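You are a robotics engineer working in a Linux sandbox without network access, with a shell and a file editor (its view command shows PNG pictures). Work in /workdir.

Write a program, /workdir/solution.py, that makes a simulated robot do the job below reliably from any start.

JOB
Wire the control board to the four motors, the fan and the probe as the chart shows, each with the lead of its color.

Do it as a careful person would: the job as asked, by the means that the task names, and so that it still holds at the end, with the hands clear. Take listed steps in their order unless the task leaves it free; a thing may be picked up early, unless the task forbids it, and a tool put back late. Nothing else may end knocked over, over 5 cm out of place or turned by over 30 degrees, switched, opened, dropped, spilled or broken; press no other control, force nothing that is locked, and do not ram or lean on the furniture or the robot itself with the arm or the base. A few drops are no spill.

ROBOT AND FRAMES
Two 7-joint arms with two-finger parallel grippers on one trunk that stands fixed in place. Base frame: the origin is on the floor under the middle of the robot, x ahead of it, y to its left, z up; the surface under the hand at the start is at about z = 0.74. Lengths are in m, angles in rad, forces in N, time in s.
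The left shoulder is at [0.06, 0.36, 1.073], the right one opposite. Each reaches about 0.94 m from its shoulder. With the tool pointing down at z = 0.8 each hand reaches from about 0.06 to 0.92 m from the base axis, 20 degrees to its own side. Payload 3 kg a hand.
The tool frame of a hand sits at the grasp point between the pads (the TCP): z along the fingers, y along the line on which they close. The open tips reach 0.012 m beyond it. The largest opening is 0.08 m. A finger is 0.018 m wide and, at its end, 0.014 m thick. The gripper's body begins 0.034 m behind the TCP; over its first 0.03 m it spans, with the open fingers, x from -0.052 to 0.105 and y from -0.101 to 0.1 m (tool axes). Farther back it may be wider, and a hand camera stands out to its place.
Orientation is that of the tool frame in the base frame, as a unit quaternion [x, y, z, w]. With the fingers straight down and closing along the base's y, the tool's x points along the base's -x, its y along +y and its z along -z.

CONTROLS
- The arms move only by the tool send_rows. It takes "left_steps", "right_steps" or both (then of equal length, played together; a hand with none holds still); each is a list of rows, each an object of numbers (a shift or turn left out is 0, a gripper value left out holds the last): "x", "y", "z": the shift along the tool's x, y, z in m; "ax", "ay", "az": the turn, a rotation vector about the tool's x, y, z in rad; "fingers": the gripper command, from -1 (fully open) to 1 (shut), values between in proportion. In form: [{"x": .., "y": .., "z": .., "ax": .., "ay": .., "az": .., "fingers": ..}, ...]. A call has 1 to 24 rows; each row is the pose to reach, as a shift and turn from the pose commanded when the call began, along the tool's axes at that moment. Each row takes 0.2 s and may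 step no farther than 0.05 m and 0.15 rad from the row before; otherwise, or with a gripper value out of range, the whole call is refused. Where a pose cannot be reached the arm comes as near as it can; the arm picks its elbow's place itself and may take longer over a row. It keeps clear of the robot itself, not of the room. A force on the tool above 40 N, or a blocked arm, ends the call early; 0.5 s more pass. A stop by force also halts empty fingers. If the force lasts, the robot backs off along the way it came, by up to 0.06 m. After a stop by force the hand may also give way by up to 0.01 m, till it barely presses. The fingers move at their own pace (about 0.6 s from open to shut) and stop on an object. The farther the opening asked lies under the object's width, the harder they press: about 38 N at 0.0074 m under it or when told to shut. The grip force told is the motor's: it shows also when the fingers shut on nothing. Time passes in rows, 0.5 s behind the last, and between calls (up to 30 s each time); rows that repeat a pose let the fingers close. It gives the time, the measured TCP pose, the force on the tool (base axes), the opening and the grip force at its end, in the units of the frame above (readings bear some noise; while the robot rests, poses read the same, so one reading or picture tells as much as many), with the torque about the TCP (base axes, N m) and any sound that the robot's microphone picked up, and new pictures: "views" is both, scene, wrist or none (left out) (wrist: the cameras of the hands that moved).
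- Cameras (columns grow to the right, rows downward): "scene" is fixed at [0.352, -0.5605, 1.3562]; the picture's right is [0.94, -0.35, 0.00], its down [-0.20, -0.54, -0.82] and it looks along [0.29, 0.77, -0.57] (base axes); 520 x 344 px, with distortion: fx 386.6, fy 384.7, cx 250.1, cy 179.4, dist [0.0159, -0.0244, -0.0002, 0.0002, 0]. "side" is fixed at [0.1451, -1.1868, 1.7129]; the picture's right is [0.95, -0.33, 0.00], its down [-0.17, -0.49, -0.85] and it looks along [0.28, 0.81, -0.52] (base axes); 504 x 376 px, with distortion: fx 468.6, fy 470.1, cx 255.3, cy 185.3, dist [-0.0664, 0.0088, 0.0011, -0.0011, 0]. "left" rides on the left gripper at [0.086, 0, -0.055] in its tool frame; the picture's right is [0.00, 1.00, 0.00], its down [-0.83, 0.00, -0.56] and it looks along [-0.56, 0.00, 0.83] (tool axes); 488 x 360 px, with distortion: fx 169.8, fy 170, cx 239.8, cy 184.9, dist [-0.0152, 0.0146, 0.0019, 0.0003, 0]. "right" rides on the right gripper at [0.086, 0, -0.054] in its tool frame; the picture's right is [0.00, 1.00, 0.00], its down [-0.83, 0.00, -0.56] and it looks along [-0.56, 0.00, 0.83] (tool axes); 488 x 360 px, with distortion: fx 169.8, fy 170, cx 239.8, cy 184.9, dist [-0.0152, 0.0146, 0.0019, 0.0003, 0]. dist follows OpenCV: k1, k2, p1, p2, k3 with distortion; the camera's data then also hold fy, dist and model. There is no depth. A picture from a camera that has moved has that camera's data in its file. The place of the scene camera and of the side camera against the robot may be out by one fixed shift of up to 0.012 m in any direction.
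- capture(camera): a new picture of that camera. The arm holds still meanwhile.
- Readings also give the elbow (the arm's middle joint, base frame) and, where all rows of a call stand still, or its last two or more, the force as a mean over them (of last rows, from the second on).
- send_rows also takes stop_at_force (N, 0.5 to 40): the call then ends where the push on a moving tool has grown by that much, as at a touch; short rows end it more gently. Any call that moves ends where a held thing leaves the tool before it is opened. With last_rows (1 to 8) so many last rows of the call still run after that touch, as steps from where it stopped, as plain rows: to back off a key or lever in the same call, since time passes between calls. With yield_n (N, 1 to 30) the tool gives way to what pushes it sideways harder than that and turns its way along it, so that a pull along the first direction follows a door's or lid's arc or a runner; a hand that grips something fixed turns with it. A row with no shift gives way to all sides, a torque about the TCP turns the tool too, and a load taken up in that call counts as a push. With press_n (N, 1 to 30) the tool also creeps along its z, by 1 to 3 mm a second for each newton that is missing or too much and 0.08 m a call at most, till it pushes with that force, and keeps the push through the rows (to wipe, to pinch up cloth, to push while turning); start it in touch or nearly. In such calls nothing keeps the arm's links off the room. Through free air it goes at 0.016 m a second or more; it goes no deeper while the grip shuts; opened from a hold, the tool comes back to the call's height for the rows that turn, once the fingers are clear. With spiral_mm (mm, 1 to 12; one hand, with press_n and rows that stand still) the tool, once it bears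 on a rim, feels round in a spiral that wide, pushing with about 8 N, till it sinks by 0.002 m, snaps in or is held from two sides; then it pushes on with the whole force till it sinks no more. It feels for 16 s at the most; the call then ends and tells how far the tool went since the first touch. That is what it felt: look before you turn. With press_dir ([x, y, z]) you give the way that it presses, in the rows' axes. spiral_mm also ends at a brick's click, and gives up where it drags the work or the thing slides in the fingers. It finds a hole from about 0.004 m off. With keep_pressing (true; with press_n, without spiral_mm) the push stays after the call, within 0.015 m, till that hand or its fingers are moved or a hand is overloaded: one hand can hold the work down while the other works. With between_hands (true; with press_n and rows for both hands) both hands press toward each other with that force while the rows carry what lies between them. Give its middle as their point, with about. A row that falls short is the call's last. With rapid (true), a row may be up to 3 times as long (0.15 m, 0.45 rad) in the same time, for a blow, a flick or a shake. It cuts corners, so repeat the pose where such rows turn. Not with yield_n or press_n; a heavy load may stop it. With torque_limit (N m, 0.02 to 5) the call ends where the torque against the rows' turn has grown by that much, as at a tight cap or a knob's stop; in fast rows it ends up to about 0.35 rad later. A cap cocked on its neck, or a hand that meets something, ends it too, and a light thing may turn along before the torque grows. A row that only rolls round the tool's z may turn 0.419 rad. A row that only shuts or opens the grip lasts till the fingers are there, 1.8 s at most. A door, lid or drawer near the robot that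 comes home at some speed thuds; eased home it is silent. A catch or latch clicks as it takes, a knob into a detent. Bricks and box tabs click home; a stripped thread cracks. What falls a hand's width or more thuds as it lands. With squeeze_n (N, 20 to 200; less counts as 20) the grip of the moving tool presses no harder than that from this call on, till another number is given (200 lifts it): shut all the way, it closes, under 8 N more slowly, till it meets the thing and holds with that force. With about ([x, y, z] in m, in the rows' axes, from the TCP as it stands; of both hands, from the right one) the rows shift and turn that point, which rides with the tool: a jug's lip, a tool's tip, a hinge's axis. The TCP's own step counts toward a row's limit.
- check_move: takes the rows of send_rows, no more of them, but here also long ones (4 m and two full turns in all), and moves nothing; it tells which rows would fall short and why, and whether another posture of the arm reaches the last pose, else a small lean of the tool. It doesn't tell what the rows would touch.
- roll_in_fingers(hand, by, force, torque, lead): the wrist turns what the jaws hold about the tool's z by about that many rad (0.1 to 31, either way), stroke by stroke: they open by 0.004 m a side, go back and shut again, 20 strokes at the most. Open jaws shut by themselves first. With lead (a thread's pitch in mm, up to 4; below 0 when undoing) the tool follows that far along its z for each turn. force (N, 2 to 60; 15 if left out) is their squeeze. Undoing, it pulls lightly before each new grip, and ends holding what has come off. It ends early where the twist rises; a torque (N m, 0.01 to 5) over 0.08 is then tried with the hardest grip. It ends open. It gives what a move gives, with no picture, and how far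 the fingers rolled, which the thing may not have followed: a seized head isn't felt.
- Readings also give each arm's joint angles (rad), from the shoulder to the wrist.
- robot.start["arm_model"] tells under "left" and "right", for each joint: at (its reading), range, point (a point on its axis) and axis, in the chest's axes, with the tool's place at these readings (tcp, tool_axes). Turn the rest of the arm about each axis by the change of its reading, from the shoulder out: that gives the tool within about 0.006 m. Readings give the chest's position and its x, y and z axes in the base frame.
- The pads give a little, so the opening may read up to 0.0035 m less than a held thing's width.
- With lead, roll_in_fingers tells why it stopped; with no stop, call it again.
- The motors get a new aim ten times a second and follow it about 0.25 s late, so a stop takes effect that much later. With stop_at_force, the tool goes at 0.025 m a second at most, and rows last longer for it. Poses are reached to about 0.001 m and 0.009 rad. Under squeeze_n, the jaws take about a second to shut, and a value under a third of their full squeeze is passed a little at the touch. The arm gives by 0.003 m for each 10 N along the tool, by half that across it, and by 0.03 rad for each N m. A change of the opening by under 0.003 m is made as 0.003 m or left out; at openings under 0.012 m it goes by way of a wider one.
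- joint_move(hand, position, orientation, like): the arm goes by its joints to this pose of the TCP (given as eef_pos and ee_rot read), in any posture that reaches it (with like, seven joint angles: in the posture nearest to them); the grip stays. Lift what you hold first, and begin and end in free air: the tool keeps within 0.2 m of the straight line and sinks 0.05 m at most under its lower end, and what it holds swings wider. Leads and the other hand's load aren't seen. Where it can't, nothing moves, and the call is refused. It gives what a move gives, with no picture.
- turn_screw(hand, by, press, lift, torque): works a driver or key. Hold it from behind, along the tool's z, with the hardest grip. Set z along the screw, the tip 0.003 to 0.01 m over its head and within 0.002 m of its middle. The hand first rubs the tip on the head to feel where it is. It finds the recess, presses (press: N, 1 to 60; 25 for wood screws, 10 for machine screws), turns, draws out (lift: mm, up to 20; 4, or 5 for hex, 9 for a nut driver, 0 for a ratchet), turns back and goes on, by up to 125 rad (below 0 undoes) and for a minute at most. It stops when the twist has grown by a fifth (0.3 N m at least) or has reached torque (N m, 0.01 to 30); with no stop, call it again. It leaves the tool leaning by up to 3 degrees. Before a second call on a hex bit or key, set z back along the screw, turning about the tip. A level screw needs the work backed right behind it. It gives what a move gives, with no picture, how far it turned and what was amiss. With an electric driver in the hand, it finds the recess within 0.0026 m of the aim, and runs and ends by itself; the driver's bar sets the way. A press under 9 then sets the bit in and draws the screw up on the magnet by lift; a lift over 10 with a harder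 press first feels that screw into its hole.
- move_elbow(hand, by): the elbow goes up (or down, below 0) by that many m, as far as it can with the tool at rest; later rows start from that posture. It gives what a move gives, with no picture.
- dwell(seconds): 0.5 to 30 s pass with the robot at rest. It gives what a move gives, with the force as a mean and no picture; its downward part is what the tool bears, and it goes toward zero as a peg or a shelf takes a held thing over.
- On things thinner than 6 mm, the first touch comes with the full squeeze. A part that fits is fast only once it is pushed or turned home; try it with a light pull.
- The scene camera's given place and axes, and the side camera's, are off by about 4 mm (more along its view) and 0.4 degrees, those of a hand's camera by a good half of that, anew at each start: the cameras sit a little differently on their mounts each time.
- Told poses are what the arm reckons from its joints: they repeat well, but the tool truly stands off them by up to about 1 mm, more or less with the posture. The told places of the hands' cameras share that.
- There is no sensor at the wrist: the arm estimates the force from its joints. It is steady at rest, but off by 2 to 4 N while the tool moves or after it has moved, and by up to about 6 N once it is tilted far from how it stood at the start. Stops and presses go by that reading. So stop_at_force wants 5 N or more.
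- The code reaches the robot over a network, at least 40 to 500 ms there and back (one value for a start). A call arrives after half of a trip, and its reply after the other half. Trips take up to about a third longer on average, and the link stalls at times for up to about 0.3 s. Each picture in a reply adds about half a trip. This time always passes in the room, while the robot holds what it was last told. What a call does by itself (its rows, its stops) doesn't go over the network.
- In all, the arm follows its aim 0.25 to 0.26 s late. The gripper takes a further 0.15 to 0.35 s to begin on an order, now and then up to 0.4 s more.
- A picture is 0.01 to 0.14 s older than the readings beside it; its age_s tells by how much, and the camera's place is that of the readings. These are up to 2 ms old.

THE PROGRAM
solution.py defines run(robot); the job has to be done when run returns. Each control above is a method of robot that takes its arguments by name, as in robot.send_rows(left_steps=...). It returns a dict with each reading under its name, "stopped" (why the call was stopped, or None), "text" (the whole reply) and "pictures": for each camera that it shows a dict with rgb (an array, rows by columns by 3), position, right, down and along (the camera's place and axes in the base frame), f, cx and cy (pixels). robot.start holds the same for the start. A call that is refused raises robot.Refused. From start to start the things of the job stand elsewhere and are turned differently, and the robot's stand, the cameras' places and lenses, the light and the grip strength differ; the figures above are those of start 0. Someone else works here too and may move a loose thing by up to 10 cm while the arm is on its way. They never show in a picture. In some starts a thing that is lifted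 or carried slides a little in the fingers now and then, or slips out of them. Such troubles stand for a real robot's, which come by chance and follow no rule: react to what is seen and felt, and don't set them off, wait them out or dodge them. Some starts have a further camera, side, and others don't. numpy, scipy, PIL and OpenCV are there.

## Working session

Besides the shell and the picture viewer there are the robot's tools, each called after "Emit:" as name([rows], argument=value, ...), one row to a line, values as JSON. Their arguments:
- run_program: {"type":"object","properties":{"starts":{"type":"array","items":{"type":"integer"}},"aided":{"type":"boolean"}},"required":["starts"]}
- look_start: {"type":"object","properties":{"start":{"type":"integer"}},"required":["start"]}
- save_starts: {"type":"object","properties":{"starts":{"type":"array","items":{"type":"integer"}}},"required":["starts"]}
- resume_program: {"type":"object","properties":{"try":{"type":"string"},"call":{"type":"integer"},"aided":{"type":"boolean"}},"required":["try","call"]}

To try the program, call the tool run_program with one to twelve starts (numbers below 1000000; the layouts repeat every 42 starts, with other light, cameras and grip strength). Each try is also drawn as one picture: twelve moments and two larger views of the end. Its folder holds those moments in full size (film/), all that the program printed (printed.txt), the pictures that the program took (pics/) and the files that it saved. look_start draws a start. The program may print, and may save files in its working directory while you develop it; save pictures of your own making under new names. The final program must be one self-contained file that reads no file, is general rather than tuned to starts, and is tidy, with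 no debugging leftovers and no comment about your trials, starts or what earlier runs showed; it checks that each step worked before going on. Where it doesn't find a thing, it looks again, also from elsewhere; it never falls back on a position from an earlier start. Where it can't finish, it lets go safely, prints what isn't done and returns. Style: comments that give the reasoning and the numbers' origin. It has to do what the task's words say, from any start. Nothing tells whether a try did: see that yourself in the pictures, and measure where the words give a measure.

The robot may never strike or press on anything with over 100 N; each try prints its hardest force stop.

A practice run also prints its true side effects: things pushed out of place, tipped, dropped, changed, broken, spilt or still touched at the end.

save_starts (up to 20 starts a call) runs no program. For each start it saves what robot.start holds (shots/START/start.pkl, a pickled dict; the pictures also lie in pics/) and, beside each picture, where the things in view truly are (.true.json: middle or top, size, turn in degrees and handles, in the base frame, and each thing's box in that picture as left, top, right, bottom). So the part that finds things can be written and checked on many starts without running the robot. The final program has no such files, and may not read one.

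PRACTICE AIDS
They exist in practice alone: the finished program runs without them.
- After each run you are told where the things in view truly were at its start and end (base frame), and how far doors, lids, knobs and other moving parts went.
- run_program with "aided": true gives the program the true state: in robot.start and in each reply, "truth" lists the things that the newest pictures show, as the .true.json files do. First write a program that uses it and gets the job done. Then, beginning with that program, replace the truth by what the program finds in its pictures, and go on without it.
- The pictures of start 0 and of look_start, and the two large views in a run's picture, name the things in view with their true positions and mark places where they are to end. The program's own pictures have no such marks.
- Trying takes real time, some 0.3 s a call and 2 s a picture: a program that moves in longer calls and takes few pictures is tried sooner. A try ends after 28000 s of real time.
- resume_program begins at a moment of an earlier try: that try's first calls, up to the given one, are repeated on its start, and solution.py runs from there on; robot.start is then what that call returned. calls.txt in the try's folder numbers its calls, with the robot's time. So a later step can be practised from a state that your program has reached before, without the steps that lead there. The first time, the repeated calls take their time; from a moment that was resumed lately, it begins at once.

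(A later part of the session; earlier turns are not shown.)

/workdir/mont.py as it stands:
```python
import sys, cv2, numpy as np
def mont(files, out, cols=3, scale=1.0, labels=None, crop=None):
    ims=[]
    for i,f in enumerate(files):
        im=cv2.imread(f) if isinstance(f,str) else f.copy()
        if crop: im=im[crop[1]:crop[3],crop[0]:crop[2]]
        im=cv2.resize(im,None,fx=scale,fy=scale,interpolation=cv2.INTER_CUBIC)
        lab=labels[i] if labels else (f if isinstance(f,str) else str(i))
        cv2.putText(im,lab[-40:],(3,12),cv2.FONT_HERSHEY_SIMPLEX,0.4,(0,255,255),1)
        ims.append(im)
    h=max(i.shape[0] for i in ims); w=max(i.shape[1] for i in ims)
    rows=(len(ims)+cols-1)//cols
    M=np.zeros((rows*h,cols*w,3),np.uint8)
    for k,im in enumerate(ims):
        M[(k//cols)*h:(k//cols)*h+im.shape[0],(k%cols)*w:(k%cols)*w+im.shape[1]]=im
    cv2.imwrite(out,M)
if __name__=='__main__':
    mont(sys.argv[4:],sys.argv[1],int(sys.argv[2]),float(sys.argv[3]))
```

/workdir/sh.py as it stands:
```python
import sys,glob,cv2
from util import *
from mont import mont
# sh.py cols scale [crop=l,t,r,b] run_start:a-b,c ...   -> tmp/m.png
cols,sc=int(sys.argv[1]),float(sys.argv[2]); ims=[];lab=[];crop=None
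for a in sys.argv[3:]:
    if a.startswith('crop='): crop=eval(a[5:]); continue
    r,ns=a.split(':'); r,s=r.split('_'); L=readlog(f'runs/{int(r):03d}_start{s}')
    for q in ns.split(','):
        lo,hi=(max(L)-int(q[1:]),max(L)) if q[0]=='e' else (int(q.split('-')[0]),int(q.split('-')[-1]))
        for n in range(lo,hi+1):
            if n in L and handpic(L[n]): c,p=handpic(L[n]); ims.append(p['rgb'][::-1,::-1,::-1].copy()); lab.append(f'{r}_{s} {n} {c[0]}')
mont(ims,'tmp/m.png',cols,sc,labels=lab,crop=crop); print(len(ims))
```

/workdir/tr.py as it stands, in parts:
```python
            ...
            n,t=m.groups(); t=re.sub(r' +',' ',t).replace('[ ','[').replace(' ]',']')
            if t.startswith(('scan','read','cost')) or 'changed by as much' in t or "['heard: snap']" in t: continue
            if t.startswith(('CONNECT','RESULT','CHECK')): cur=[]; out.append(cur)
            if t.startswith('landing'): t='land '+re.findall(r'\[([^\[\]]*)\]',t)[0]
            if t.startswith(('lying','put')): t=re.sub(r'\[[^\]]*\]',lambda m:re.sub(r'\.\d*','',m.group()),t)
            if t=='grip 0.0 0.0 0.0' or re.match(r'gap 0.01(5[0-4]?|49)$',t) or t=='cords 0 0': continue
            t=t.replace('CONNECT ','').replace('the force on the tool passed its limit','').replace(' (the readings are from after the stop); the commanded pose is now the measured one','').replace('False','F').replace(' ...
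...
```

Emit:
run_program(starts=[0,2,5,7,8,12,13,15,23,26,30,35])

```text
start 0: the program ran to its end; ended at 597 s after 256 calls; force stops 0; side effects: none; picture: runs/010_start0/film.png
truly, at the start (base frame, m): red lead middle [0.51, 0.367, 0.743]; red plug middle [0.639, 0.369, 0.747], turned -76.0 degrees; red plug middle [0.625, 0.427, 0.747], turned -76.0 degrees; yellow lead middle [0.472, 0.539, 0.742]; yellow plug middle [0.594, 0.495, 0.747], turned -96.0 degrees; yellow plug middle [0.6, 0.555, 0.747], turned -96.0 degrees; green lead middle [0.516, 0.151, 0.743]; green plug middle [0.641, 0.186, 0.747], turned -61.0 degrees; green plug middle [0.612, 0.239, 0.747], turned -61.0 degrees; blue lead middle [0.582, 0.196, 0.748]; blue plug middle [0.702, 0.161, 0.747], turned -114.0 degrees; blue plug middle [0.677, 0.106, 0.747], turned -114.0 degrees; orange lead middle [0.544, -0.172, 0.743]; orange plug middle [0.666, -0.129, 0.747], turned -84.0 degrees; orange plug middle [0.672, -0.189, 0.747], turned -84.0 degrees; white lead middle [0.479, 0.049, 0.744]
truly, at the end (base frame, m): red lead middle [0.632, 0.386, 0.752]; red plug middle [0.749, 0.27, 0.77], turned -90.0 degrees; red plug middle [0.749, 0.495, 0.77], turned -90.0 degrees; yellow lead middle [0.627, 0.326, 0.755]; yellow plug middle [0.749, 0.234, 0.77], turned -90.0 degrees; yellow plug middle [0.749, 0.425, 0.77], turned -90.0 degrees; green lead middle [0.624, 0.275, 0.751]; green plug middle [0.747, 0.199, 0.769], turned -94.0 degrees; green plug middle [0.749, 0.355, 0.77], turned -90.0 degrees; blue lead middle [0.696, 0.231, 0.765]; blue plug middle [0.749, 0.125, 0.748], turned 174.0 degrees; blue plug middle [0.749, 0.162, 0.77], turned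 -90.0 degrees; orange lead middle [0.629, 0.016, 0.754]; orange plug middle [0.749, 0.126, 0.77], turned -90.0 degrees; orange plug middle [0.749, -0.065, 0.77], turned -90.0 degrees; white lead middle [0.634, -0.003, 0.755]

start 2: the program ran to its end; ended at 665 s after 284 calls; force stops 0; side effects: none; picture: runs/010_start2/film.png
truly, at the start (base frame, m): red lead middle [0.509, 0.434, 0.743]; red plug middle [0.633, 0.383, 0.747], turned -99.0 degrees; red plug middle [0.634, 0.445, 0.747], turned -103.0 degrees; yellow lead middle [0.559, 0.517, 0.744]; yellow plug middle [0.688, 0.523, 0.747], turned -75.0 degrees; yellow plug middle [0.673, 0.581, 0.747], turned -75.0 degrees; green lead middle [0.593, 0.247, 0.743]; green plug middle [0.714, 0.2, 0.747], turned -98.0 degrees; green plug middle [0.722, 0.259, 0.747], turned -98.0 degrees; blue lead middle [0.552, 0.101, 0.743]; blue plug middle [0.677, 0.136, 0.747], turned -88.0 degrees; blue plug middle [0.679, 0.076, 0.747], turned -88.0 degrees; orange lead middle [0.51, -0.103, 0.745]; orange plug middle [0.637, -0.094, 0.747], turned -96.0 degrees; orange plug middle [0.632, -0.153, 0.747], turned -97.0 degrees; white lead middle [0.489, -0.026, 0.743]
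truly, at the end (base frame, m): red lead middle [0.668, 0.345, 0.759]; red plug middle [0.749, 0.27, 0.77], turned -90.0 degrees; red plug middle [0.749, 0.495, 0.77], turned -89.0 degrees; yellow lead middle [0.651, 0.352, 0.764]; yellow plug middle [0.749, 0.234, 0.77], turned -91.0 degrees; yellow plug middle [0.749, 0.425, 0.77], turned -90.0 degrees; green lead middle [0.626, 0.273, 0.751]; green plug middle [0.749, 0.198, 0.77], turned -90.0 degrees; green plug middle [0.749, 0.355, 0.77], turned -90.0 degrees; blue lead middle [0.629, 0.108, 0.753]; blue plug middle [0.749, 0.162, 0.77], turned -90.0 degrees; blue plug middle [0.749, 0.005, 0.77], turned -91.0 degrees; orange lead middle [0.629, 0.014, 0.754]; orange plug middle [0.749, 0.126, 0.77], turned -90.0 degrees; orange plug middle [0.749, -0.065, 0.77], turned -90.0 degrees; white lead middle [0.634, -0.005, 0.753]

start 5: the program ran to its end; ended at 610 s after 233 calls; force stops 0; side effects: none; picture: runs/010_start5/film.png
truly, at the start (base frame, m): red lead middle [0.571, 0.408, 0.743]; red plug middle [0.673, 0.328, 0.747], turned -115.0 degrees; red plug middle [0.698, 0.382, 0.747], turned -115.0 degrees; yellow lead middle [0.641, 0.509, 0.743]; yellow plug middle [0.769, 0.486, 0.747], turned -87.0 degrees; yellow plug middle [0.765, 0.546, 0.747], turned -87.0 degrees; green lead middle [0.64, 0.281, 0.744]; green plug middle [0.754, 0.217, 0.747], turned -106.0 degrees; green plug middle [0.771, 0.275, 0.747], turned -106.0 degrees; blue lead middle [0.601, 0.202, 0.743]; blue plug middle [0.727, 0.171, 0.747], turned -117.0 degrees; blue plug middle [0.7, 0.117, 0.747], turned -117.0 degrees; orange lead middle [0.569, -0.17, 0.743]; orange plug middle [0.697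, -0.148, 0.747], turned -94.0 degrees; orange plug middle [0.693, -0.208, 0.747], turned -94.0 degrees; white lead middle [0.55, 0.006, 0.743]
truly, at the end (base frame, m): red lead middle [0.681, 0.376, 0.753]; red plug middle [0.799, 0.27, 0.77], turned -89.0 degrees; red plug middle [0.799, 0.495, 0.77], turned -90.0 degrees; yellow lead middle [0.678, 0.339, 0.755]; yellow plug middle [0.799, 0.234, 0.77], turned -90.0 degrees; yellow plug middle [0.799, 0.425, 0.77], turned -90.0 degrees; green lead middle [0.691, 0.266, 0.759]; green plug middle [0.799, 0.198, 0.77], turned -90.0 degrees; green plug middle [0.799, 0.355, 0.77], turned -90.0 degrees; blue lead middle [0.675, 0.088, 0.752]; blue plug middle [0.799, 0.162, 0.77], turned -90.0 degrees; blue plug middle [0.799, 0.005, 0.77], turned -91.0 degrees; orange lead middle [0.678, 0.04, 0.754]; orange plug middle [0.799, 0.126, 0.77], turned -90.0 degrees; orange plug middle [0.799, -0.065, 0.77], turned -90.0 degrees; white lead middle [0.681, -0.023, 0.752]

start 7: the program ran to its end; ended at 392 s after 170 calls; force stops 1, the hardest at 51 N; side effects: bt white lead is still touched; picture: runs/010_start7/film.png
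truly, at the start (base frame, m): red lead middle [0.508, 0.295, 0.741]; red plug middle [0.623, 0.272, 0.747], turned -86.0 degrees; red plug middle [0.645, 0.319, 0.747], turned -86.0 degrees; yellow lead middle [0.578, 0.47, 0.743]; yellow plug middle [0.704, 0.498, 0.747], turned -64.0 degrees; yellow plug middle [0.678, 0.552, 0.747], turned -64.0 degrees; green lead middle [0.587, 0.197, 0.743]; green plug middle [0.717, 0.196, 0.747], turned -80.0 degrees; green plug middle [0.702, 0.255, 0.747], turned -78.0 degrees; blue lead middle [0.591, 0.083, 0.743]; blue plug middle [0.743, 0.106, 0.747], turned -91.0 degrees; blue plug middle [0.687, 0.054, 0.747], turned -82.0 degrees; orange lead middle [0.615, -0.141, 0.743]; orange plug middle [0.744, -0.135, 0.747], turned -101.0 degrees; orange plug middle [0.733, -0.194, 0.747], turned -101.0 degrees; white lead middle [0.588, -0.012, 0.744]
truly, at the end (base frame, m): red lead middle [0.681, 0.38, 0.752]; red plug middle [0.799, 0.27, 0.77], turned -90.0 degrees; red plug middle [0.799, 0.495, 0.77], turned -90.0 degrees; yellow lead middle [0.578, 0.47, 0.743]; yellow plug middle [0.704, 0.498, 0.747], turned -64.0 degrees; yellow plug middle [0.678, 0.552, 0.747], turned -64.0 degrees; green lead middle [0.675, 0.273, 0.753]; green plug middle [0.799, 0.198, 0.77], turned -90.0 degrees; green plug middle [0.799, 0.355, 0.77], turned -90.0 degrees; blue lead middle [0.676, 0.09, 0.755]; blue plug middle [0.799, 0.162, 0.77], turned -90.0 degrees; blue plug middle [0.799, 0.005, 0.77], turned -90.0 degrees; orange lead middle [0.602, -0.126, 0.743]; orange plug middle [0.723, -0.07, 0.747], turned -89.0 degrees; orange plug middle [0.733, -0.194, 0.747], turned -101.0 degrees; white lead middle [0.719, -0.074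, 0.819]

start 8: the program ran to its end; ended at 536 s after 221 calls; force stops 0; side effects: none; picture: runs/010_start8/film.png
truly, at the start (base frame, m): red lead middle [0.632, 0.351, 0.743]; red plug middle [0.761, 0.337, 0.747], turned -91.0 degrees; red plug middle [0.754, 0.394, 0.747], turned -81.0 degrees; yellow lead middle [0.635, 0.584, 0.743]; yellow plug middle [0.732, 0.497, 0.747], turned -119.0 degrees; yellow plug middle [0.76, 0.55, 0.747], turned -119.0 degrees; green lead middle [0.59, 0.221, 0.743]; green plug middle [0.697, 0.138, 0.747], turned -123.0 degrees; green plug middle [0.709, 0.193, 0.747], turned -116.0 degrees; blue lead middle [0.584, -0.001, 0.743]; blue plug middle [0.704, 0.048, 0.747], turned -81.0 degrees; blue plug middle [0.712, -0.012, 0.747], turned -81.0 degrees; orange lead middle [0.634, -0.289, 0.743]; orange plug middle [0.744, -0.22, 0.747], turned -71.0 degrees; orange plug middle [0.763, -0.276, 0.747], turned -71.0 degrees; white lead middle [0.628, -0.075, 0.744]
truly, at the end (base frame, m): red lead middle [0.681, 0.331, 0.751]; red plug middle [0.799, 0.22, 0.769], turned -90.0 degrees; red plug middle [0.799, 0.445, 0.77], turned -90.0 degrees; yellow lead middle [0.677, 0.276, 0.755]; yellow plug middle [0.799, 0.184, 0.77], turned -90.0 degrees; yellow plug middle [0.799, 0.375, 0.77], turned -90.0 degrees; green lead middle [0.675, 0.224, 0.753]; green plug middle [0.799, 0.148, 0.77], turned -90.0 degrees; green plug middle [0.799, 0.305, 0.77], turned -90.0 degrees; blue lead middle [0.691, 0.053, 0.751]; blue plug middle [0.799, 0.112, 0.77], turned -90.0 degrees; blue plug middle [0.799, -0.045, 0.77], turned -90.0 degrees; orange lead middle [0.677, -0.018, 0.755]; orange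 plug middle [0.799, 0.076, 0.77], turned -90.0 degrees; orange plug middle [0.8, -0.115, 0.77], turned -90.0 degrees; white lead middle [0.685, -0.067, 0.751]

start 12: the program ran to its end; ended at 603 s after 236 calls; force stops 0; side effects: none; picture: runs/010_start12/film.png
truly, at the start (base frame, m): red lead middle [0.557, 0.361, 0.743]; red plug middle [0.685, 0.341, 0.747], turned -85.0 degrees; red plug middle [0.68, 0.401, 0.747], turned -85.0 degrees; yellow lead middle [0.544, 0.506, 0.743]; yellow plug middle [0.663, 0.454, 0.747], turned -101.0 degrees; yellow plug middle [0.674, 0.513, 0.747], turned -101.0 degrees; green lead middle [0.523, 0.167, 0.744]; green plug middle [0.646, 0.181, 0.747], turned -69.0 degrees; green plug middle [0.636, 0.242, 0.747], turned -73.0 degrees; blue lead middle [0.576, 0.166, 0.743]; blue plug middle [0.701, 0.199, 0.747], turned -89.0 degrees; blue plug middle [0.702, 0.139, 0.747], turned -89.0 degrees; orange lead middle [0.466, -0.082, 0.743]; orange plug middle [0.588, -0.128, 0.747], turned -125.0 degrees; orange plug middle [0.553, -0.178, 0.747], turned -124.0 degrees; white lead middle [0.519, -0.067, 0.743]
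truly, at the end (base frame, m): red lead middle [0.633, 0.373, 0.752]; red plug middle [0.749, 0.27, 0.77], turned -90.0 degrees; red plug middle [0.749, 0.495, 0.77], turned -90.0 degrees; yellow lead middle [0.631, 0.35, 0.755]; yellow plug middle [0.749, 0.425, 0.77], turned -90.0 degrees; green lead middle [0.631, 0.251, 0.753]; green plug middle [0.749, 0.198, 0.77], turned -90.0 degrees; green plug middle [0.749, 0.355, 0.77], turned -90.0 degrees; blue lead middle [0.627, 0.094, 0.753]; blue plug middle [0.749, 0.162, 0.77], turned -90.0 degrees; blue plug middle [0.749, 0.005, 0.77], turned -91.0 degrees; orange lead middle [0.628, 0.038, 0.754]; orange plug middle [0.749, 0.126, 0.77], turned -90.0 degrees; orange plug middle [0.749, -0.065, 0.77], turned -90.0 degrees; white lead middle [0.632, -0.019, 0.75]; white plug middle [0.749, 0.09, 0.77], turned -90.0 degrees

start 13: the program ran to its end; ended at 722 s after 264 calls; force stops 0; side effects: none; picture: runs/010_start13/film.png
truly, at the start (base frame, m): red lead middle [0.527, 0.254, 0.742]; red plug middle [0.652, 0.288, 0.747], turned -62.0 degrees; red plug middle [0.624, 0.341, 0.747], turned -62.0 degrees; yellow lead middle [0.537, 0.457, 0.743]; yellow plug middle [0.657, 0.406, 0.747], turned -100.0 degrees; yellow plug middle [0.667, 0.465, 0.747], turned -100.0 degrees; green lead middle [0.637, 0.268, 0.743]; green plug middle [0.745, 0.204, 0.747], turned -113.0 degrees; green plug middle [0.769, 0.259, 0.747], turned -113.0 degrees; blue lead middle [0.599, 0.012, 0.743]; blue plug middle [0.685, 0.108, 0.747], turned -54.0 degrees; blue plug middle [0.72, 0.06, 0.747], turned -57.0 degrees; orange lead middle [0.627, -0.189, 0.743]; orange plug middle [0.755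, -0.21, 0.747], turned -109.0 degrees; orange plug middle [0.732, -0.264, 0.747], turned -113.0 degrees; white lead middle [0.592, -0.123, 0.744]
truly, at the end (base frame, m): red lead middle [0.686, 0.311, 0.754]; red plug middle [0.799, 0.22, 0.77], turned -90.0 degrees; red plug middle [0.799, 0.445, 0.77], turned -90.0 degrees; yellow lead middle [0.678, 0.293, 0.755]; yellow plug middle [0.799, 0.184, 0.77], turned -90.0 degrees; yellow plug middle [0.799, 0.375, 0.77], turned -90.0 degrees; green lead middle [0.682, 0.197, 0.753]; green plug middle [0.799, 0.148, 0.77], turned -90.0 degrees; green plug middle [0.799, 0.305, 0.77], turned -89.0 degrees; blue lead middle [0.675, 0.038, 0.751]; blue plug middle [0.799, 0.112, 0.77], turned -90.0 degrees; blue plug middle [0.799, -0.045, 0.77], turned -90.0 degrees; orange lead middle [0.677, -0.017, 0.754]; orange plug middle [0.799, 0.076, 0.77], turned -90.0 degrees; orange plug middle [0.799, -0.115, 0.77], turned -90.0 degrees; white lead middle [0.681, -0.069, 0.751]

start 15: the program ran to its end; ended at 530 s after 217 calls; force stops 0; side effects: none; picture: runs/010_start15/film.png
truly, at the start (base frame, m): red lead middle [0.579, 0.389, 0.743]; red plug middle [0.708, 0.374, 0.747], turned -83.0 degrees; red plug middle [0.701, 0.434, 0.747], turned -83.0 degrees; yellow lead middle [0.461, 0.63, 0.742]; yellow plug middle [0.56, 0.546, 0.747], turned -117.0 degrees; yellow plug middle [0.587, 0.6, 0.747], turned -117.0 degrees; green lead middle [0.566, 0.202, 0.743]; green plug middle [0.688, 0.246, 0.747], turned -57.0 degrees; green plug middle [0.655, 0.296, 0.747], turned -57.0 degrees; blue lead middle [0.581, 0.121, 0.744]; blue plug middle [0.686, 0.161, 0.747],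 turned -59.0 degrees; blue plug middle [0.717, 0.11, 0.747], turned -59.0 degrees; orange lead middle [0.63, -0.229, 0.743]; orange plug middle [0.735, -0.153, 0.747], turned -67.0 degrees; orange plug middle [0.758, -0.208, 0.747], turned -67.0 degrees; white lead middle [0.473, -0.005, 0.742]
truly, at the end (base frame, m): red lead middle [0.631, 0.431, 0.752]; red plug middle [0.749, 0.32, 0.77], turned -90.0 degrees; red plug middle [0.749, 0.545, 0.77], turned -90.0 degrees; yellow lead middle [0.627, 0.376, 0.755]; yellow plug middle [0.749, 0.284, 0.77], turned -90.0 degrees; yellow plug middle [0.749, 0.475, 0.77], turned -90.0 degrees; green lead middle [0.625, 0.324, 0.753]; green plug middle [0.749, 0.248, 0.77], turned -90.0 degrees; green plug middle [0.749, 0.405, 0.77], turned -90.0 degrees; blue lead middle [0.633, 0.166, 0.752]; blue plug middle [0.749, 0.212, 0.77], turned -90.0 degrees; blue plug middle [0.749, 0.055, 0.77], turned -90.0 degrees; orange lead middle [0.627, 0.082, 0.754]; orange plug middle [0.749, 0.176, 0.77], turned -90.0 degrees; orange plug middle [0.749, -0.015, 0.77], turned -90.0 degrees; white lead middle [0.631, 0.028, 0.752]

start 23: the program ran to its end; ended at 1346 s after 482 calls; force stops 1, the hardest at 40 N; side effects: none; picture: runs/010_start23/film.png
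truly, at the start (base frame, m): red lead middle [0.528, 0.329, 0.743]; red plug middle [0.656, 0.305, 0.747], turned -87.0 degrees; red plug middle [0.653, 0.365, 0.747], turned -87.0 degrees; yellow lead middle [0.632, 0.546, 0.743]; yellow plug middle [0.759, 0.516, 0.747], turned -90.0 degrees; yellow plug middle [0.759, 0.576, 0.747], turned -90.0 degrees; green lead middle [0.579, 0.127, 0.743]; green plug middle [0.712, 0.133, 0.747], turned -65.0 degrees; green plug middle [0.687, 0.187, 0.747], turned -65.0 degrees; blue lead middle [0.596, 0.02, 0.744]; blue plug middle [0.723, 0.052, 0.747], turned -93.0 degrees; blue plug middle [0.72, -0.008, 0.747], turned -93.0 degrees; orange lead middle [0.505, -0.099, 0.743]; orange plug middle [0.635, -0.092, 0.747], turned -100.0 degrees; orange plug middle [0.624, -0.151, 0.747], turned -100.0 degrees; white lead middle [0.488, 0.032, 0.743]
truly, at the end (base frame, m): red lead middle [0.634, 0.326, 0.751]; red plug middle [0.749, 0.22, 0.77], turned -90.0 degrees; red plug middle [0.749, 0.445, 0.77], turned -90.0 degrees; yellow lead middle [0.64, 0.328, 0.76]; yellow plug middle [0.687, 0.369, 0.748], turned 112.0 degrees; yellow plug middle [0.749, 0.184, 0.77], turned -90.0 degrees; green lead middle [0.627, 0.244, 0.753]; green plug middle [0.749, 0.148, 0.77], turned -90.0 degrees; green plug middle [0.749, 0.305, 0.77], turned -90.0 degrees; blue lead middle [0.626, 0.076, 0.748]; blue plug middle [0.662, -0.039, 0.747], turned -133.0 degrees; blue plug middle [0.749, 0.112, 0.77], turned -89.0 degrees; orange lead middle [0.649, 0.016, 0.756]; orange plug middle [0.699, 0.104, 0.748], turned 40.0 degrees; orange plug middle [0.749, -0.115, 0.77], turned -90.0 degrees; white lead middle [0.656, -0.03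, 0.754]

start 26: the program ran to its end; ended at 650 s after 250 calls; force stops 0; side effects: none; picture: runs/010_start26/film.png
truly, at the start (base frame, m): red lead middle [0.57, 0.441, 0.743]; red plug middle [0.691, 0.397, 0.747], turned -96.0 degrees; red plug middle [0.699, 0.456, 0.747], turned -95.0 degrees; yellow lead middle [0.434, 0.517, 0.739]; yellow plug middle [0.54, 0.561, 0.747], turned -58.0 degrees; yellow plug middle [0.551, 0.585, 0.747], turned -63.0 degrees; green lead middle [0.51, 0.309, 0.745]; green plug middle [0.61, 0.22, 0.747], turned -122.0 degrees; green plug middle [0.637, 0.288, 0.747], turned -110.0 degrees; blue lead middle [0.563, 0.308, 0.743]; blue plug middle [0.69, 0.304, 0.747], turned -110.0 degrees; blue plug middle [0.677, 0.243, 0.747], turned -105.0 degrees; orange lead middle [0.486, -0.169, 0.743]; orange plug middle [0.583, -0.082, 0.747], turned -61.0 degrees; orange plug middle [0.611, -0.135, 0.747], turned -61.0 degrees; white lead middle [0.481, 0.116, 0.742]
truly, at the end (base frame, m): red lead middle [0.631, 0.431, 0.752]; red plug middle [0.749, 0.32, 0.77], turned -90.0 degrees; red plug middle [0.749, 0.545, 0.77], turned -90.0 degrees; yellow lead middle [0.627, 0.376, 0.755]; yellow plug middle [0.749, 0.284, 0.77], turned -90.0 degrees; yellow plug middle [0.749, 0.475, 0.77], turned -90.0 degrees; green lead middle [0.625, 0.331, 0.753]; green plug middle [0.749, 0.248, 0.77], turned -90.0 degrees; green plug middle [0.749, 0.405, 0.77], turned -90.0 degrees; blue lead middle [0.625, 0.14, 0.752]; blue plug middle [0.749, 0.212, 0.77], turned -90.0 degrees; blue plug middle [0.749, 0.055, 0.77], turned -91.0 degrees; orange lead middle [0.627, 0.083, 0.754]; orange plug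 middle [0.749, 0.176, 0.77], turned -90.0 degrees; orange plug middle [0.749, -0.015, 0.77], turned -90.0 degrees; white lead middle [0.631, 0.029, 0.752]

start 30: the program ran to its end; ended at 525 s after 222 calls; force stops 0; side effects: none; picture: runs/010_start30/film.png
truly, at the start (base frame, m): red lead middle [0.624, 0.35, 0.744]; red plug middle [0.754, 0.35, 0.747], turned -79.0 degrees; red plug middle [0.74, 0.409, 0.747], turned -74.0 degrees; yellow lead middle [0.605, 0.484, 0.743]; yellow plug middle [0.73, 0.449, 0.747], turned -92.0 degrees; yellow plug middle [0.732, 0.509, 0.747], turned -92.0 degrees; green lead middle [0.582, 0.248, 0.743]; green plug middle [0.717, 0.21, 0.747], turned -93.0 degrees; green plug middle [0.698, 0.278, 0.747], turned -97.0 degrees; blue lead middle [0.625, 0.003, 0.744]; blue plug middle [0.719, 0.091, 0.747], turned -62.0 degrees; blue plug middle [0.751, 0.039, 0.747], turned -64.0 degrees; orange lead middle [0.643, -0.244, 0.743]; orange plug middle [0.773, -0.242, 0.747], turned -103.0 degrees; orange plug middle [0.76, -0.301, 0.747], turned -103.0 degrees; white lead middle [0.627, -0.064, 0.744]
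truly, at the end (base frame, m): red lead middle [0.684, 0.324, 0.75]; red plug middle [0.799, 0.22, 0.77], turned -90.0 degrees; red plug middle [0.799, 0.445, 0.77], turned -90.0 degrees; yellow lead middle [0.677, 0.277, 0.754]; yellow plug middle [0.799, 0.184, 0.77], turned -90.0 degrees; yellow plug middle [0.799, 0.375, 0.77], turned -90.0 degrees; green lead middle [0.692, 0.205, 0.751]; green plug middle [0.799, 0.148, 0.77], turned -90.0 degrees; green plug middle [0.799, 0.305, 0.77], turned -90.0 degrees; blue lead middle [0.675, 0.037, 0.752]; blue plug middle [0.799, 0.112, 0.77], turned -90.0 degrees; blue plug middle [0.799, -0.045, 0.77], turned -90.0 degrees; orange lead middle [0.677, -0.017, 0.754]; orange plug middle [0.799, 0.076, 0.77], turned -90.0 degrees; orange plug middle [0.799, -0.115, 0.77], turned -90.0 degrees; white lead middle [0.682, -0.069, 0.752]

start 35: the program ran to its end; ended at 429 s after 168 calls; force stops 0; side effects: none; picture: runs/010_start35/film.png
truly, at the start (base frame, m): red lead middle [0.537, 0.383, 0.743]; red plug middle [0.644, 0.315, 0.747], turned -108.0 degrees; red plug middle [0.67, 0.37, 0.747], turned -108.0 degrees; yellow lead middle [0.53, 0.416, 0.744]; yellow plug middle [0.658, 0.439, 0.747], turned -70.0 degrees; yellow plug middle [0.633, 0.497, 0.747], turned -66.0 degrees; green lead middle [0.583, 0.214, 0.743]; green plug middle [0.713, 0.206, 0.747], turned -80.0 degrees; green plug middle [0.703, 0.265, 0.747], turned -80.0 degrees; blue lead middle [0.596, 0.078, 0.743]; blue plug middle [0.725, 0.072, 0.747], turned -106.0 degrees; blue plug middle [0.709, 0.014, 0.747], turned -106.0 degrees; orange lead middle [0.514, -0.185, 0.742]; orange plug middle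 [0.641, -0.159, 0.747], turned -92.0 degrees; orange plug middle [0.639, -0.219, 0.747], turned -92.0 degrees; white lead middle [0.649, -0.093, 0.743]
truly, at the end (base frame, m): red lead middle [0.681, 0.328, 0.752]; red plug middle [0.799, 0.22, 0.77], turned -90.0 degrees; red plug middle [0.799, 0.445, 0.77], turned -90.0 degrees; yellow lead middle [0.536, 0.405, 0.743]; yellow plug middle [0.66, 0.435, 0.747], turned -56.0 degrees; yellow plug middle [0.633, 0.497, 0.747], turned -65.0 degrees; green lead middle [0.675, 0.232, 0.753]; green plug middle [0.799, 0.148, 0.77], turned -90.0 degrees; green plug middle [0.799, 0.305, 0.77], turned -90.0 degrees; blue lead middle [0.676, 0.038, 0.752]; blue plug middle [0.799, 0.112, 0.77], turned -90.0 degrees; blue plug middle [0.799, -0.045, 0.77], turned -90.0 degrees; orange lead middle [0.52, -0.177, 0.742]; orange plug middle [0.642, -0.077, 0.747], turned -59.0 degrees; orange plug middle [0.641, -0.22, 0.747], turned -80.0 degrees; white lead middle [0.681, -0.069, 0.753]
```

```bash
cd /workdir; python - <<'E'
s=open('tr.py').read()
s=s.replace("('scan','read','cost')","('scan','read','cost','tuck','CHECK')").replace("t=='grip 0.0 0.0 0.0'","t=='grip True 0.0'")
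s=s.replace("            if t.startswith('landing')","            if t.startswith('push 16 False') and float(t.split('[')[1].split()[0])>2: continue\n            if t.startswith('landing')")
open('tr.py','w').write(s)
E
python tr.py 10 res | paste - - ; python tr.py 10_0 10_7 10_35 | cut -c1-420
```

```text
== runs/010_start0	RESULT 11 21 542.3
== runs/010_start12	RESULT 12 14 512.8
== runs/010_start13	RESULT 12 17 722.0
== runs/010_start15	RESULT 12 13 518.1
== runs/010_start2	RESULT 12 17 574.7
== runs/010_start23	RESULT 9 38 1346.2
== runs/010_start26	RESULT 12 15 112.2
== runs/010_start30	RESULT 12 14 524.8
== runs/010_start35	== runs/010_start5
RESULT 12 14 609.7	== runs/010_start7
== runs/010_start8	RESULT 12 13 536.4
== runs/010_start0
blue -0.018 left | 70:SNAG blue the plug is no longer there
blue -0.17 left | 91:SNAG blue the plug is no longer there
blue -0.17 left | 96:SNAG blue the plug is no longer there
blue -0.17 left | 101:SNAG blue the plug is no longer there
blue -0.17 left | 136:SNAG blue the plug is no longer there
orange -0.054 left | 176:lying orange [-96 -309 -22] [5 -4 -0] 0.81 0.83 | put [-94 -250 -12] -0.035 0.32 | 182:SNAG orange another cord is caught between the fingers
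blue -0.17 left | 233:SNAG blue the plug is no longer there
blue -0.17 left | 241:SNAG blue the plug is no longer there
blue -0.17 left | 249:SNAG blue the plug is no longer there
RESULT 11 21 542.3
== runs/010_start7
white -0.09 left | 106:lying white [-89 -171 -22] [-12 -1 -2] 0.82 0.8 | put [-113 -140 -12] 0.0242 0.13 | 112:SNAG white another cord is caught between the fingers
orange -0.054 right | 162:lying orange [-68 -314 -22] [-10 -1 2] 0.73 0.74 | put [-93 -250 -12] 0.0242 0.34 | 170:right [89.6 287.7 -133.6] [4.4, 3.5, -3.0] 0.0272 ['stopped in row 5 (right hand):  at 51 N']
Traceback (most recent call last): SNAG
  File "solution.py", line 1156, in run SNAG
    _run(lg) SNAG
  File "solution.py", line 1128, in run SNAG
    Job(robot).run() SNAG
  File "solution.py", line 1114, in run SNAG
    while len(self.seated) < len(self.wanted) and (choice := self.choose()): SNAG
  File "solution.py", line 906, in choose SNAG
    self.scan(np.clip(x - 0.04, -0.2, -0.13), y) SNAG
  File "solution.py", line 838, in scan SNAG
    view = self.overview = self.look(self.pose(x, y, height, lean)) SNAG
  File "solution.py", line 778, in look SNAG
    return self.take(self.arm_for(pose) or self.nearest_arm(pose)).look(pose) SNAG
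  File "solution.py", line 760, in take SNAG
    other.travel(other.rest) SNAG
  File "solution.py", line 681, in travel SNAG
    self.reach(*([here.shifted(rise * UP)] if rise > 0.01 else []), pose, **options) SNAG
  File "solution.py", line 673, in reach SNAG
    raise Snag(f"the {self.name} hand was stopped") SNAG
<run_path>.Snag: the right hand was stopped SNAG
 SNAG
== runs/010_start35
orange -0.054 left | 160:lying orange [-163 -249 -22] [-164 0 1] 0.76 0.68 | put [-151 -206 -12] 115.13 0.33 | 164:left [-0.3 -5.1 -0.4] [-0.5, -1.5, -1.3] 0.0152 ['left hand out of reach, approached as far as the arm can: row 17 (row 17: joint 2, 7 at its end (1 is at the shoulder); short by 0.003 m and 0.122 rad | 165:left [-3.4 -6.8 33.4] [0.5, 2.2, -0.7] 0.0152 ['left hand out of reach, approached as far as the a
Traceback (most recent call last): SNAG
  File "solution.py", line 1156, in run SNAG
    _run(lg) SNAG
  File "solution.py", line 1128, in run SNAG
    Job(robot).run() SNAG
  File "solution.py", line 1114, in run SNAG
    while len(self.seated) < len(self.wanted) and (choice := self.choose()): SNAG
  File "solution.py", line 906, in choose SNAG
    self.scan(np.clip(x - 0.04, -0.2, -0.13), y) SNAG
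  File "solution.py", line 838, in scan SNAG
    view = self.overview = self.look(self.pose(x, y, height, lean)) SNAG
  File "solution.py", line 778, in look SNAG
    return self.take(self.arm_for(pose) or self.nearest_arm(pose)).look(pose) SNAG
  File "solution.py", line 687, in look SNAG
    self.travel(pose, gap=gap, settle=2, views="wrist") SNAG
  File "solution.py", line 681, in travel SNAG
    self.reach(*([here.shifted(rise * UP)] if rise > 0.01 else []), pose, **options) SNAG
  File "solution.py", line 675, in reach SNAG
    raise Snag(f"the {self.name} hand fell short") SNAG
<run_path>.Snag: the left hand fell short SNAG
 SNAG
```

```bash
cd /workdir; python sh.py 4 0.65 10_7:157-162; ls runs/010_start7/film; grep -v scan runs/010_start7/trace.txt | grep -A8 '^\[159\] CONN' | cut -c1-200; python - <<'E'
import cv2,glob,numpy as np
a=cv2.imread('/workdir/tmp/m.png'); f=cv2.imread('/workdir/runs/010_start7/film.png')[600:]
w=max(a.shape[1],f.shape[1]); P=lambda i:np.pad(i,((0,0),(0,w-i.shape[1]),(0,0)))
cv2.imwrite('/workdir/tmp/m.png',np.vstack([P(a),P(f)]))
E
```

```text
4
00_0s.png
01_21s.png
02_45s.png
03_69s.png
04_103s.png
05_126s.png
06_162s.png
07_191s.png
08_241s.png
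09_285s.png
10_353s.png
11_392s.png
[159] CONNECT orange -0.054 right
[162] lying orange [ -68.4 -314.4  -22.6] [-10.4  -1.3   2.4] 0.73 0.74
[162] grip True 0.0
[165] gap 0.015
[165] put [ -93.6 -250.   -12. ] 0.0242 0.34
[170]      right [  89.6  287.7 -133.6] [4.4, 3.5, -3.0] 0.0272 ['stopped in row 5 (right hand): the force on the tool passed its limit at 51 N (the readings are from after the stop); the commanded po
Traceback (most recent call last):
  File "solution.py", line 1156, in run
    _run(lg)
```

View /workdir/tmp/m.png

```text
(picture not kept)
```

```bash
cd /workdir; python tr.py 10_0 all | cut -c1-150 | head -12; python sh.py 4 0.65 10_0:68-73,88-91,232-233
```

```text
== runs/010_start0
rig [758.3 179.6 769.9] -0.0006 0.35
red 0.32 left | 14:lying red [-138 245 -22] [13 -2 -1] 0.97 0.94 | 20:held [-0.1 -0. 0.5] [-0.3 6.9] 1.0 socket [0. -0.2 0.2] 0.84 | push 30 T [9.1 0.
red 0.09 left | 29:lying red [-113 183 -23] [-30 -2 0] 0.94 0.99 | 35:held [-0.1 0.2 0.8] [-0.4 1.4] 1.0 socket [0. -0. 0.4] 0.79 | push 16 T [9.3 0.3
green 0.018 left | 43:lying green [-120 4 -22] [28 2 0] 0.82 0.91 | 49:held [-0.9 -0. 0.1] [-0.8 -3.6] 0.94 socket [-0. -0.2 0.2] 0.66 | push 30 T [7.
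green 0.17 left | 58:lying green [-147 60 -23] [13 -1 1] 0.95 0.96 | 64:held [0.2 -0. 0.3] [-0.6 0.9] 0.88 socket [0. 0. 0.2] 0.9 | push 16 T [10.5 0.
blue -0.018 left | 70:SNAG blue the plug is no longer there
blue -0.018 left | 79:lying blue [-57 -99 -23] [-69 -1 -2] 0.88 0.97 | grip T 0.44 | 85:held [0. -0.2 1.9] [-0.5 2.3] 0.88 socket [-0. -0.2 0.4] 0.64 
blue -0.17 left | 91:SNAG blue the plug is no longer there
blue -0.17 left | 96:SNAG blue the plug is no longer there
blue -0.17 left | 101:SNAG blue the plug is no longer there
white -0.32 right | 108:lying white [-185 -213 -22] [-28 0 1] 0.96 0.91 | 114:held [-1.1 -0.2 0.7] [0. -0.9] 1.0 socket [-0. 0. 0.4] 0.93 | push 16 T 
7
```

View /workdir/tmp/m.png

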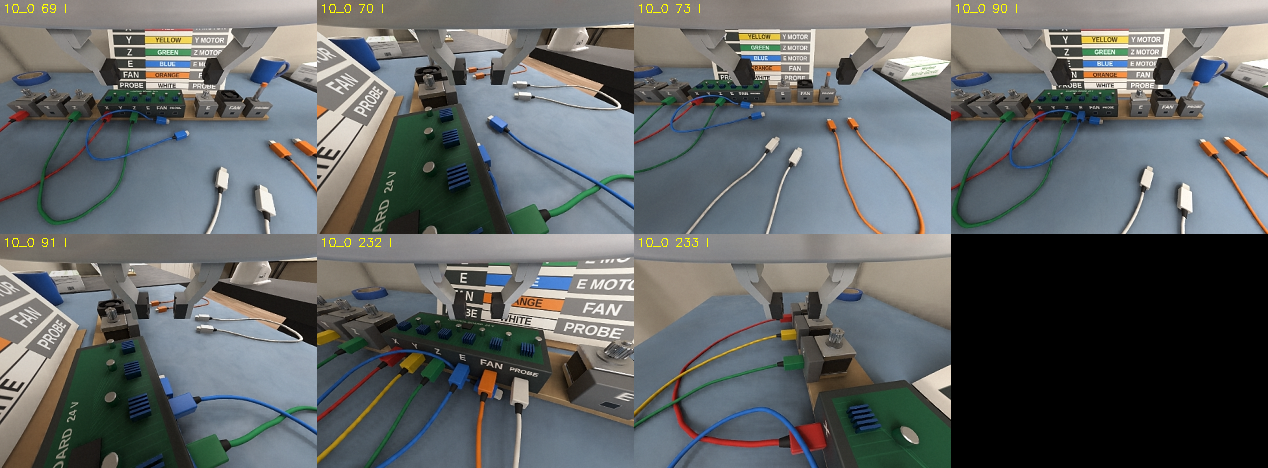

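```bash
cd /workdir; python tr.py 10_23 all | sed 's/socket \[[^]]*\]//; s/held \[[^]]*\]/held/; s/push [0-9]* T.*/OK/' | cut -c1-250
```

```text
== runs/010_start23
rig [758.8 130.4 771.] -0.0039 2.18
white -0.09 right | 13:lying white [-147 -84 -24] [-6 -1 -1] 0.97 0.96 | 19:held [-0.3 0.3] 1.0  0.91 | OK
white -0.32 right | 28:lying white [-151 -144 -25] [1 -0 -1] 0.96 0.98 | 34:held [-0.8 -0.4] 0.94  0.88 | OK
red 0.32 left | 45:lying red [-109 233 -23] [2 -2 -1] 0.92 0.97 | 51:held [-0.2 1.8] 0.97  0.84 | OK
red 0.09 left | 60:lying red [-104 174 -23] [-22 -3 -1] 0.88 0.95 | 66:held [0.2 3.5] 0.97  0.65 | OK
green 0.018 left | 75:lying green [-49 -0 -22] [24 -3 0] 0.95 0.89 | put [-94 10 -12] -0.22 0.13 | 81:SNAG green another cord is caught between the fingers
green 0.018 left | 88:lying green [-87 11 -23] [20 -2 1] 0.94 0.93 | grip F 1.5 | gap 0.0023 | put [-140 10 -12] -2.8 0.076
green 0.018 left | 100:lying green [-107 10 -23] [12 -1 1] 0.94 0.94 | put [-134 10 -12] -0.22 0.0586 | 106:SNAG green another cord is caught between the fingers
green 0.17 left | 113:lying green [-76 54 -23] [11 -1 1] 0.95 0.92 | put [-113 60 -12] -0.22 0.19 | 119:SNAG green another cord is caught between the fingers
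green 0.17 left | 126:lying green [-110 59 -23] [-0 -1 2] 0.94 0.86 | grip F 1.5 | 128:left [0. -0.3 0.8] [-0.1, 1.1, 0.2] 0.0139 ['stopped in row 15 (left hand):  at 40 N'] | gap 0.0023 | put [-160 59 -12] -0.8 0.16
green 0.17 left | 138:lying green [-128 56 -23] [-3 -2 2] 0.92 0.89 | 144:held [-0.3 4.4] 0.78  0.85 | OK
green 0.018 left | 154:lying green [-118 7 -23] [-32 -3 2] 0.94 0.89 | grip F 1.5 | gap 0.0023 | put [-180 10 -12] -5.95 0.0753
yellow 0.054 left | 166:lying yellow [-5 445 -22] [-0 -2 -1] 0.85 0.97 | 173:held [0.2 6.1] 1.0  0.58 | OK
yellow 0.24 left | 182:lying yellow [-15 344 -22] [51 -1 -0] 0.58 0.63 | grip F 3.59 | gap 0.0027 | put [-168 364 -12] -28.87 0.27
yellow 0.24 left | 193:SNAG yellow the plug is no longer there
yellow 0.24 left | 200:SNAG yellow the plug is no longer there
yellow 0.24 left | 207:SNAG yellow the plug is no longer there
blue -0.17 left | 215:lying blue [-40 -140 -22] [17 -2 1] 0.87 0.94 | put [-94 -150 -12] -0.22 0.16 | 221:SNAG blue another cord is caught between the fingers
blue -0.17 left | 229:lying blue [-80 -148 -22] [20 -2 0] 0.84 0.98 | grip F 1.5 | gap 0.0023 | put [-140 -159 -12] -0.51 0.1
blue -0.018 left | 246:lying blue [-105 -158 -22] [8 -3 1] 0.86 0.97 | 252:held [-0.3 2.5] 0.84  0.6 | OK
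blue -0.17 left | 260:lying blue [-66 -87 -22] [-24 -1 0] 0.73 0.67 | put [-94 -130 -12] -0.22 0.17 | 266:SNAG blue another cord is caught between the fingers
blue -0.17 left | 273:lying blue [-91 -139 -20] [2 1 -11] 0.78 0.85 | grip F 1.5 | gap 0.0027 | put [-140 -170 -12] 2.07 0.1
orange -0.054 left | 284:lying orange [-127 -223 -22] [-10 -2 1] 0.89 0.91 | 290:held [0.3 3.] 1.0  0.48 | put [-153 -60 -12] -0.22 0.23 | 292:SNAG orange the socket is hidden
green 0.018 left | 298:lying green [-150 1 -22] [-58 -3 0] 0.91 0.81 | put [-153 30 -12] -0.22 0.0735 | 304:SNAG green another cord is caught between the fingers
orange -0.054 left | 311:lying orange [-121 -53 -16] [-171 14 16] 0.6 0.88 | put [-110 -18 -12] 114.78 0.21
orange -0.054 left | 325:lying orange [-75 -17 -18] [42 -14 -12] 0.53 0.47 | grip F 1.78 | gap 0.0031 | put [-202 -63 -12] 53.06 0.36
orange -0.24 right | 338:lying orange [-127 -294 -24] [-52 -1 -0] 0.89 0.94 | 344:held [-0.8 1.] 1.0  0.91 | OK
orange -0.054 left | 355:lying orange [-154 -33 -17] [29 16 -8] 0.79 0.75 | gap 0.0133 | put [-172 -50 -12] -0.22 0.31
orange -0.054 left | 366:lying orange [-165 -47 -20] [22 3 -14] 0.81 0.81 | grip F 1.9 | gap 0.0023 | put [-140 -142 -12] 25.56 0.33
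blue -0.17 left | 377:lying blue [-58 -121 -21] [-50 -10 2] 0.75 0.98 | grip T 0.34 | put [-95 -180 -12] -0.22 0.19 | 383:SNAG blue another cord is caught between the fingers
yellow 0.24 left | 390:SNAG yellow the plug is no longer there
green 0.018 left | 396:lying green [-140 27 -23] [-30 -3 0] 0.92 0.9 | grip F 1.5 | gap 0.0023 | put [-200 30 -12] -3.66 0.0907
blue -0.17 left | 407:lying blue [-107 -185 -22] [-63 -5 2] 0.8 0.95 | grip F 1.5 | gap 0.0027 | put [-140 -160 -12] 4.65 0.12 | 413:left [-0.3 -0.7 3.6] [0.3, 0.1, 2.2] 0.0225 []
orange -0.054 left | 418:lying orange [-116 -128 -14] [-9 -25 14] 0.59 0.75 | gap 0.0131 | put [-95 -110 -12] -0.22 0.3
yellow 0.24 left | 430:SNAG yellow the plug is no longer there
green 0.018 left | 436:lying green [-173 10 -23] [-43 -3 2] 0.93 0.87 | 442:held [-0.2 3.3] 0.84  0.48 | OK
blue -0.17 left | 451:lying blue [-85 -158 -21] [-35 -9 1] 0.73 0.99 | put [-95 -200 -12] -0.22 0.19 | 457:SNAG blue another cord is caught between the fingers
orange -0.054 left | 464:lying orange [-108 -139 -16] [156 -3 2] 0.5 0.35 | gap 0.014 | put [-132 -4 -12] -115.22 0.34
yellow 0.24 left | 474:SNAG yellow the plug is no longer there
RESULT 9 38 1346.2
```

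```bash
cd /workdir; python sh.py 4 0.65 10_23:79,104,219,264,179,192,193,290,296,308,309,352
```

```text
11
```

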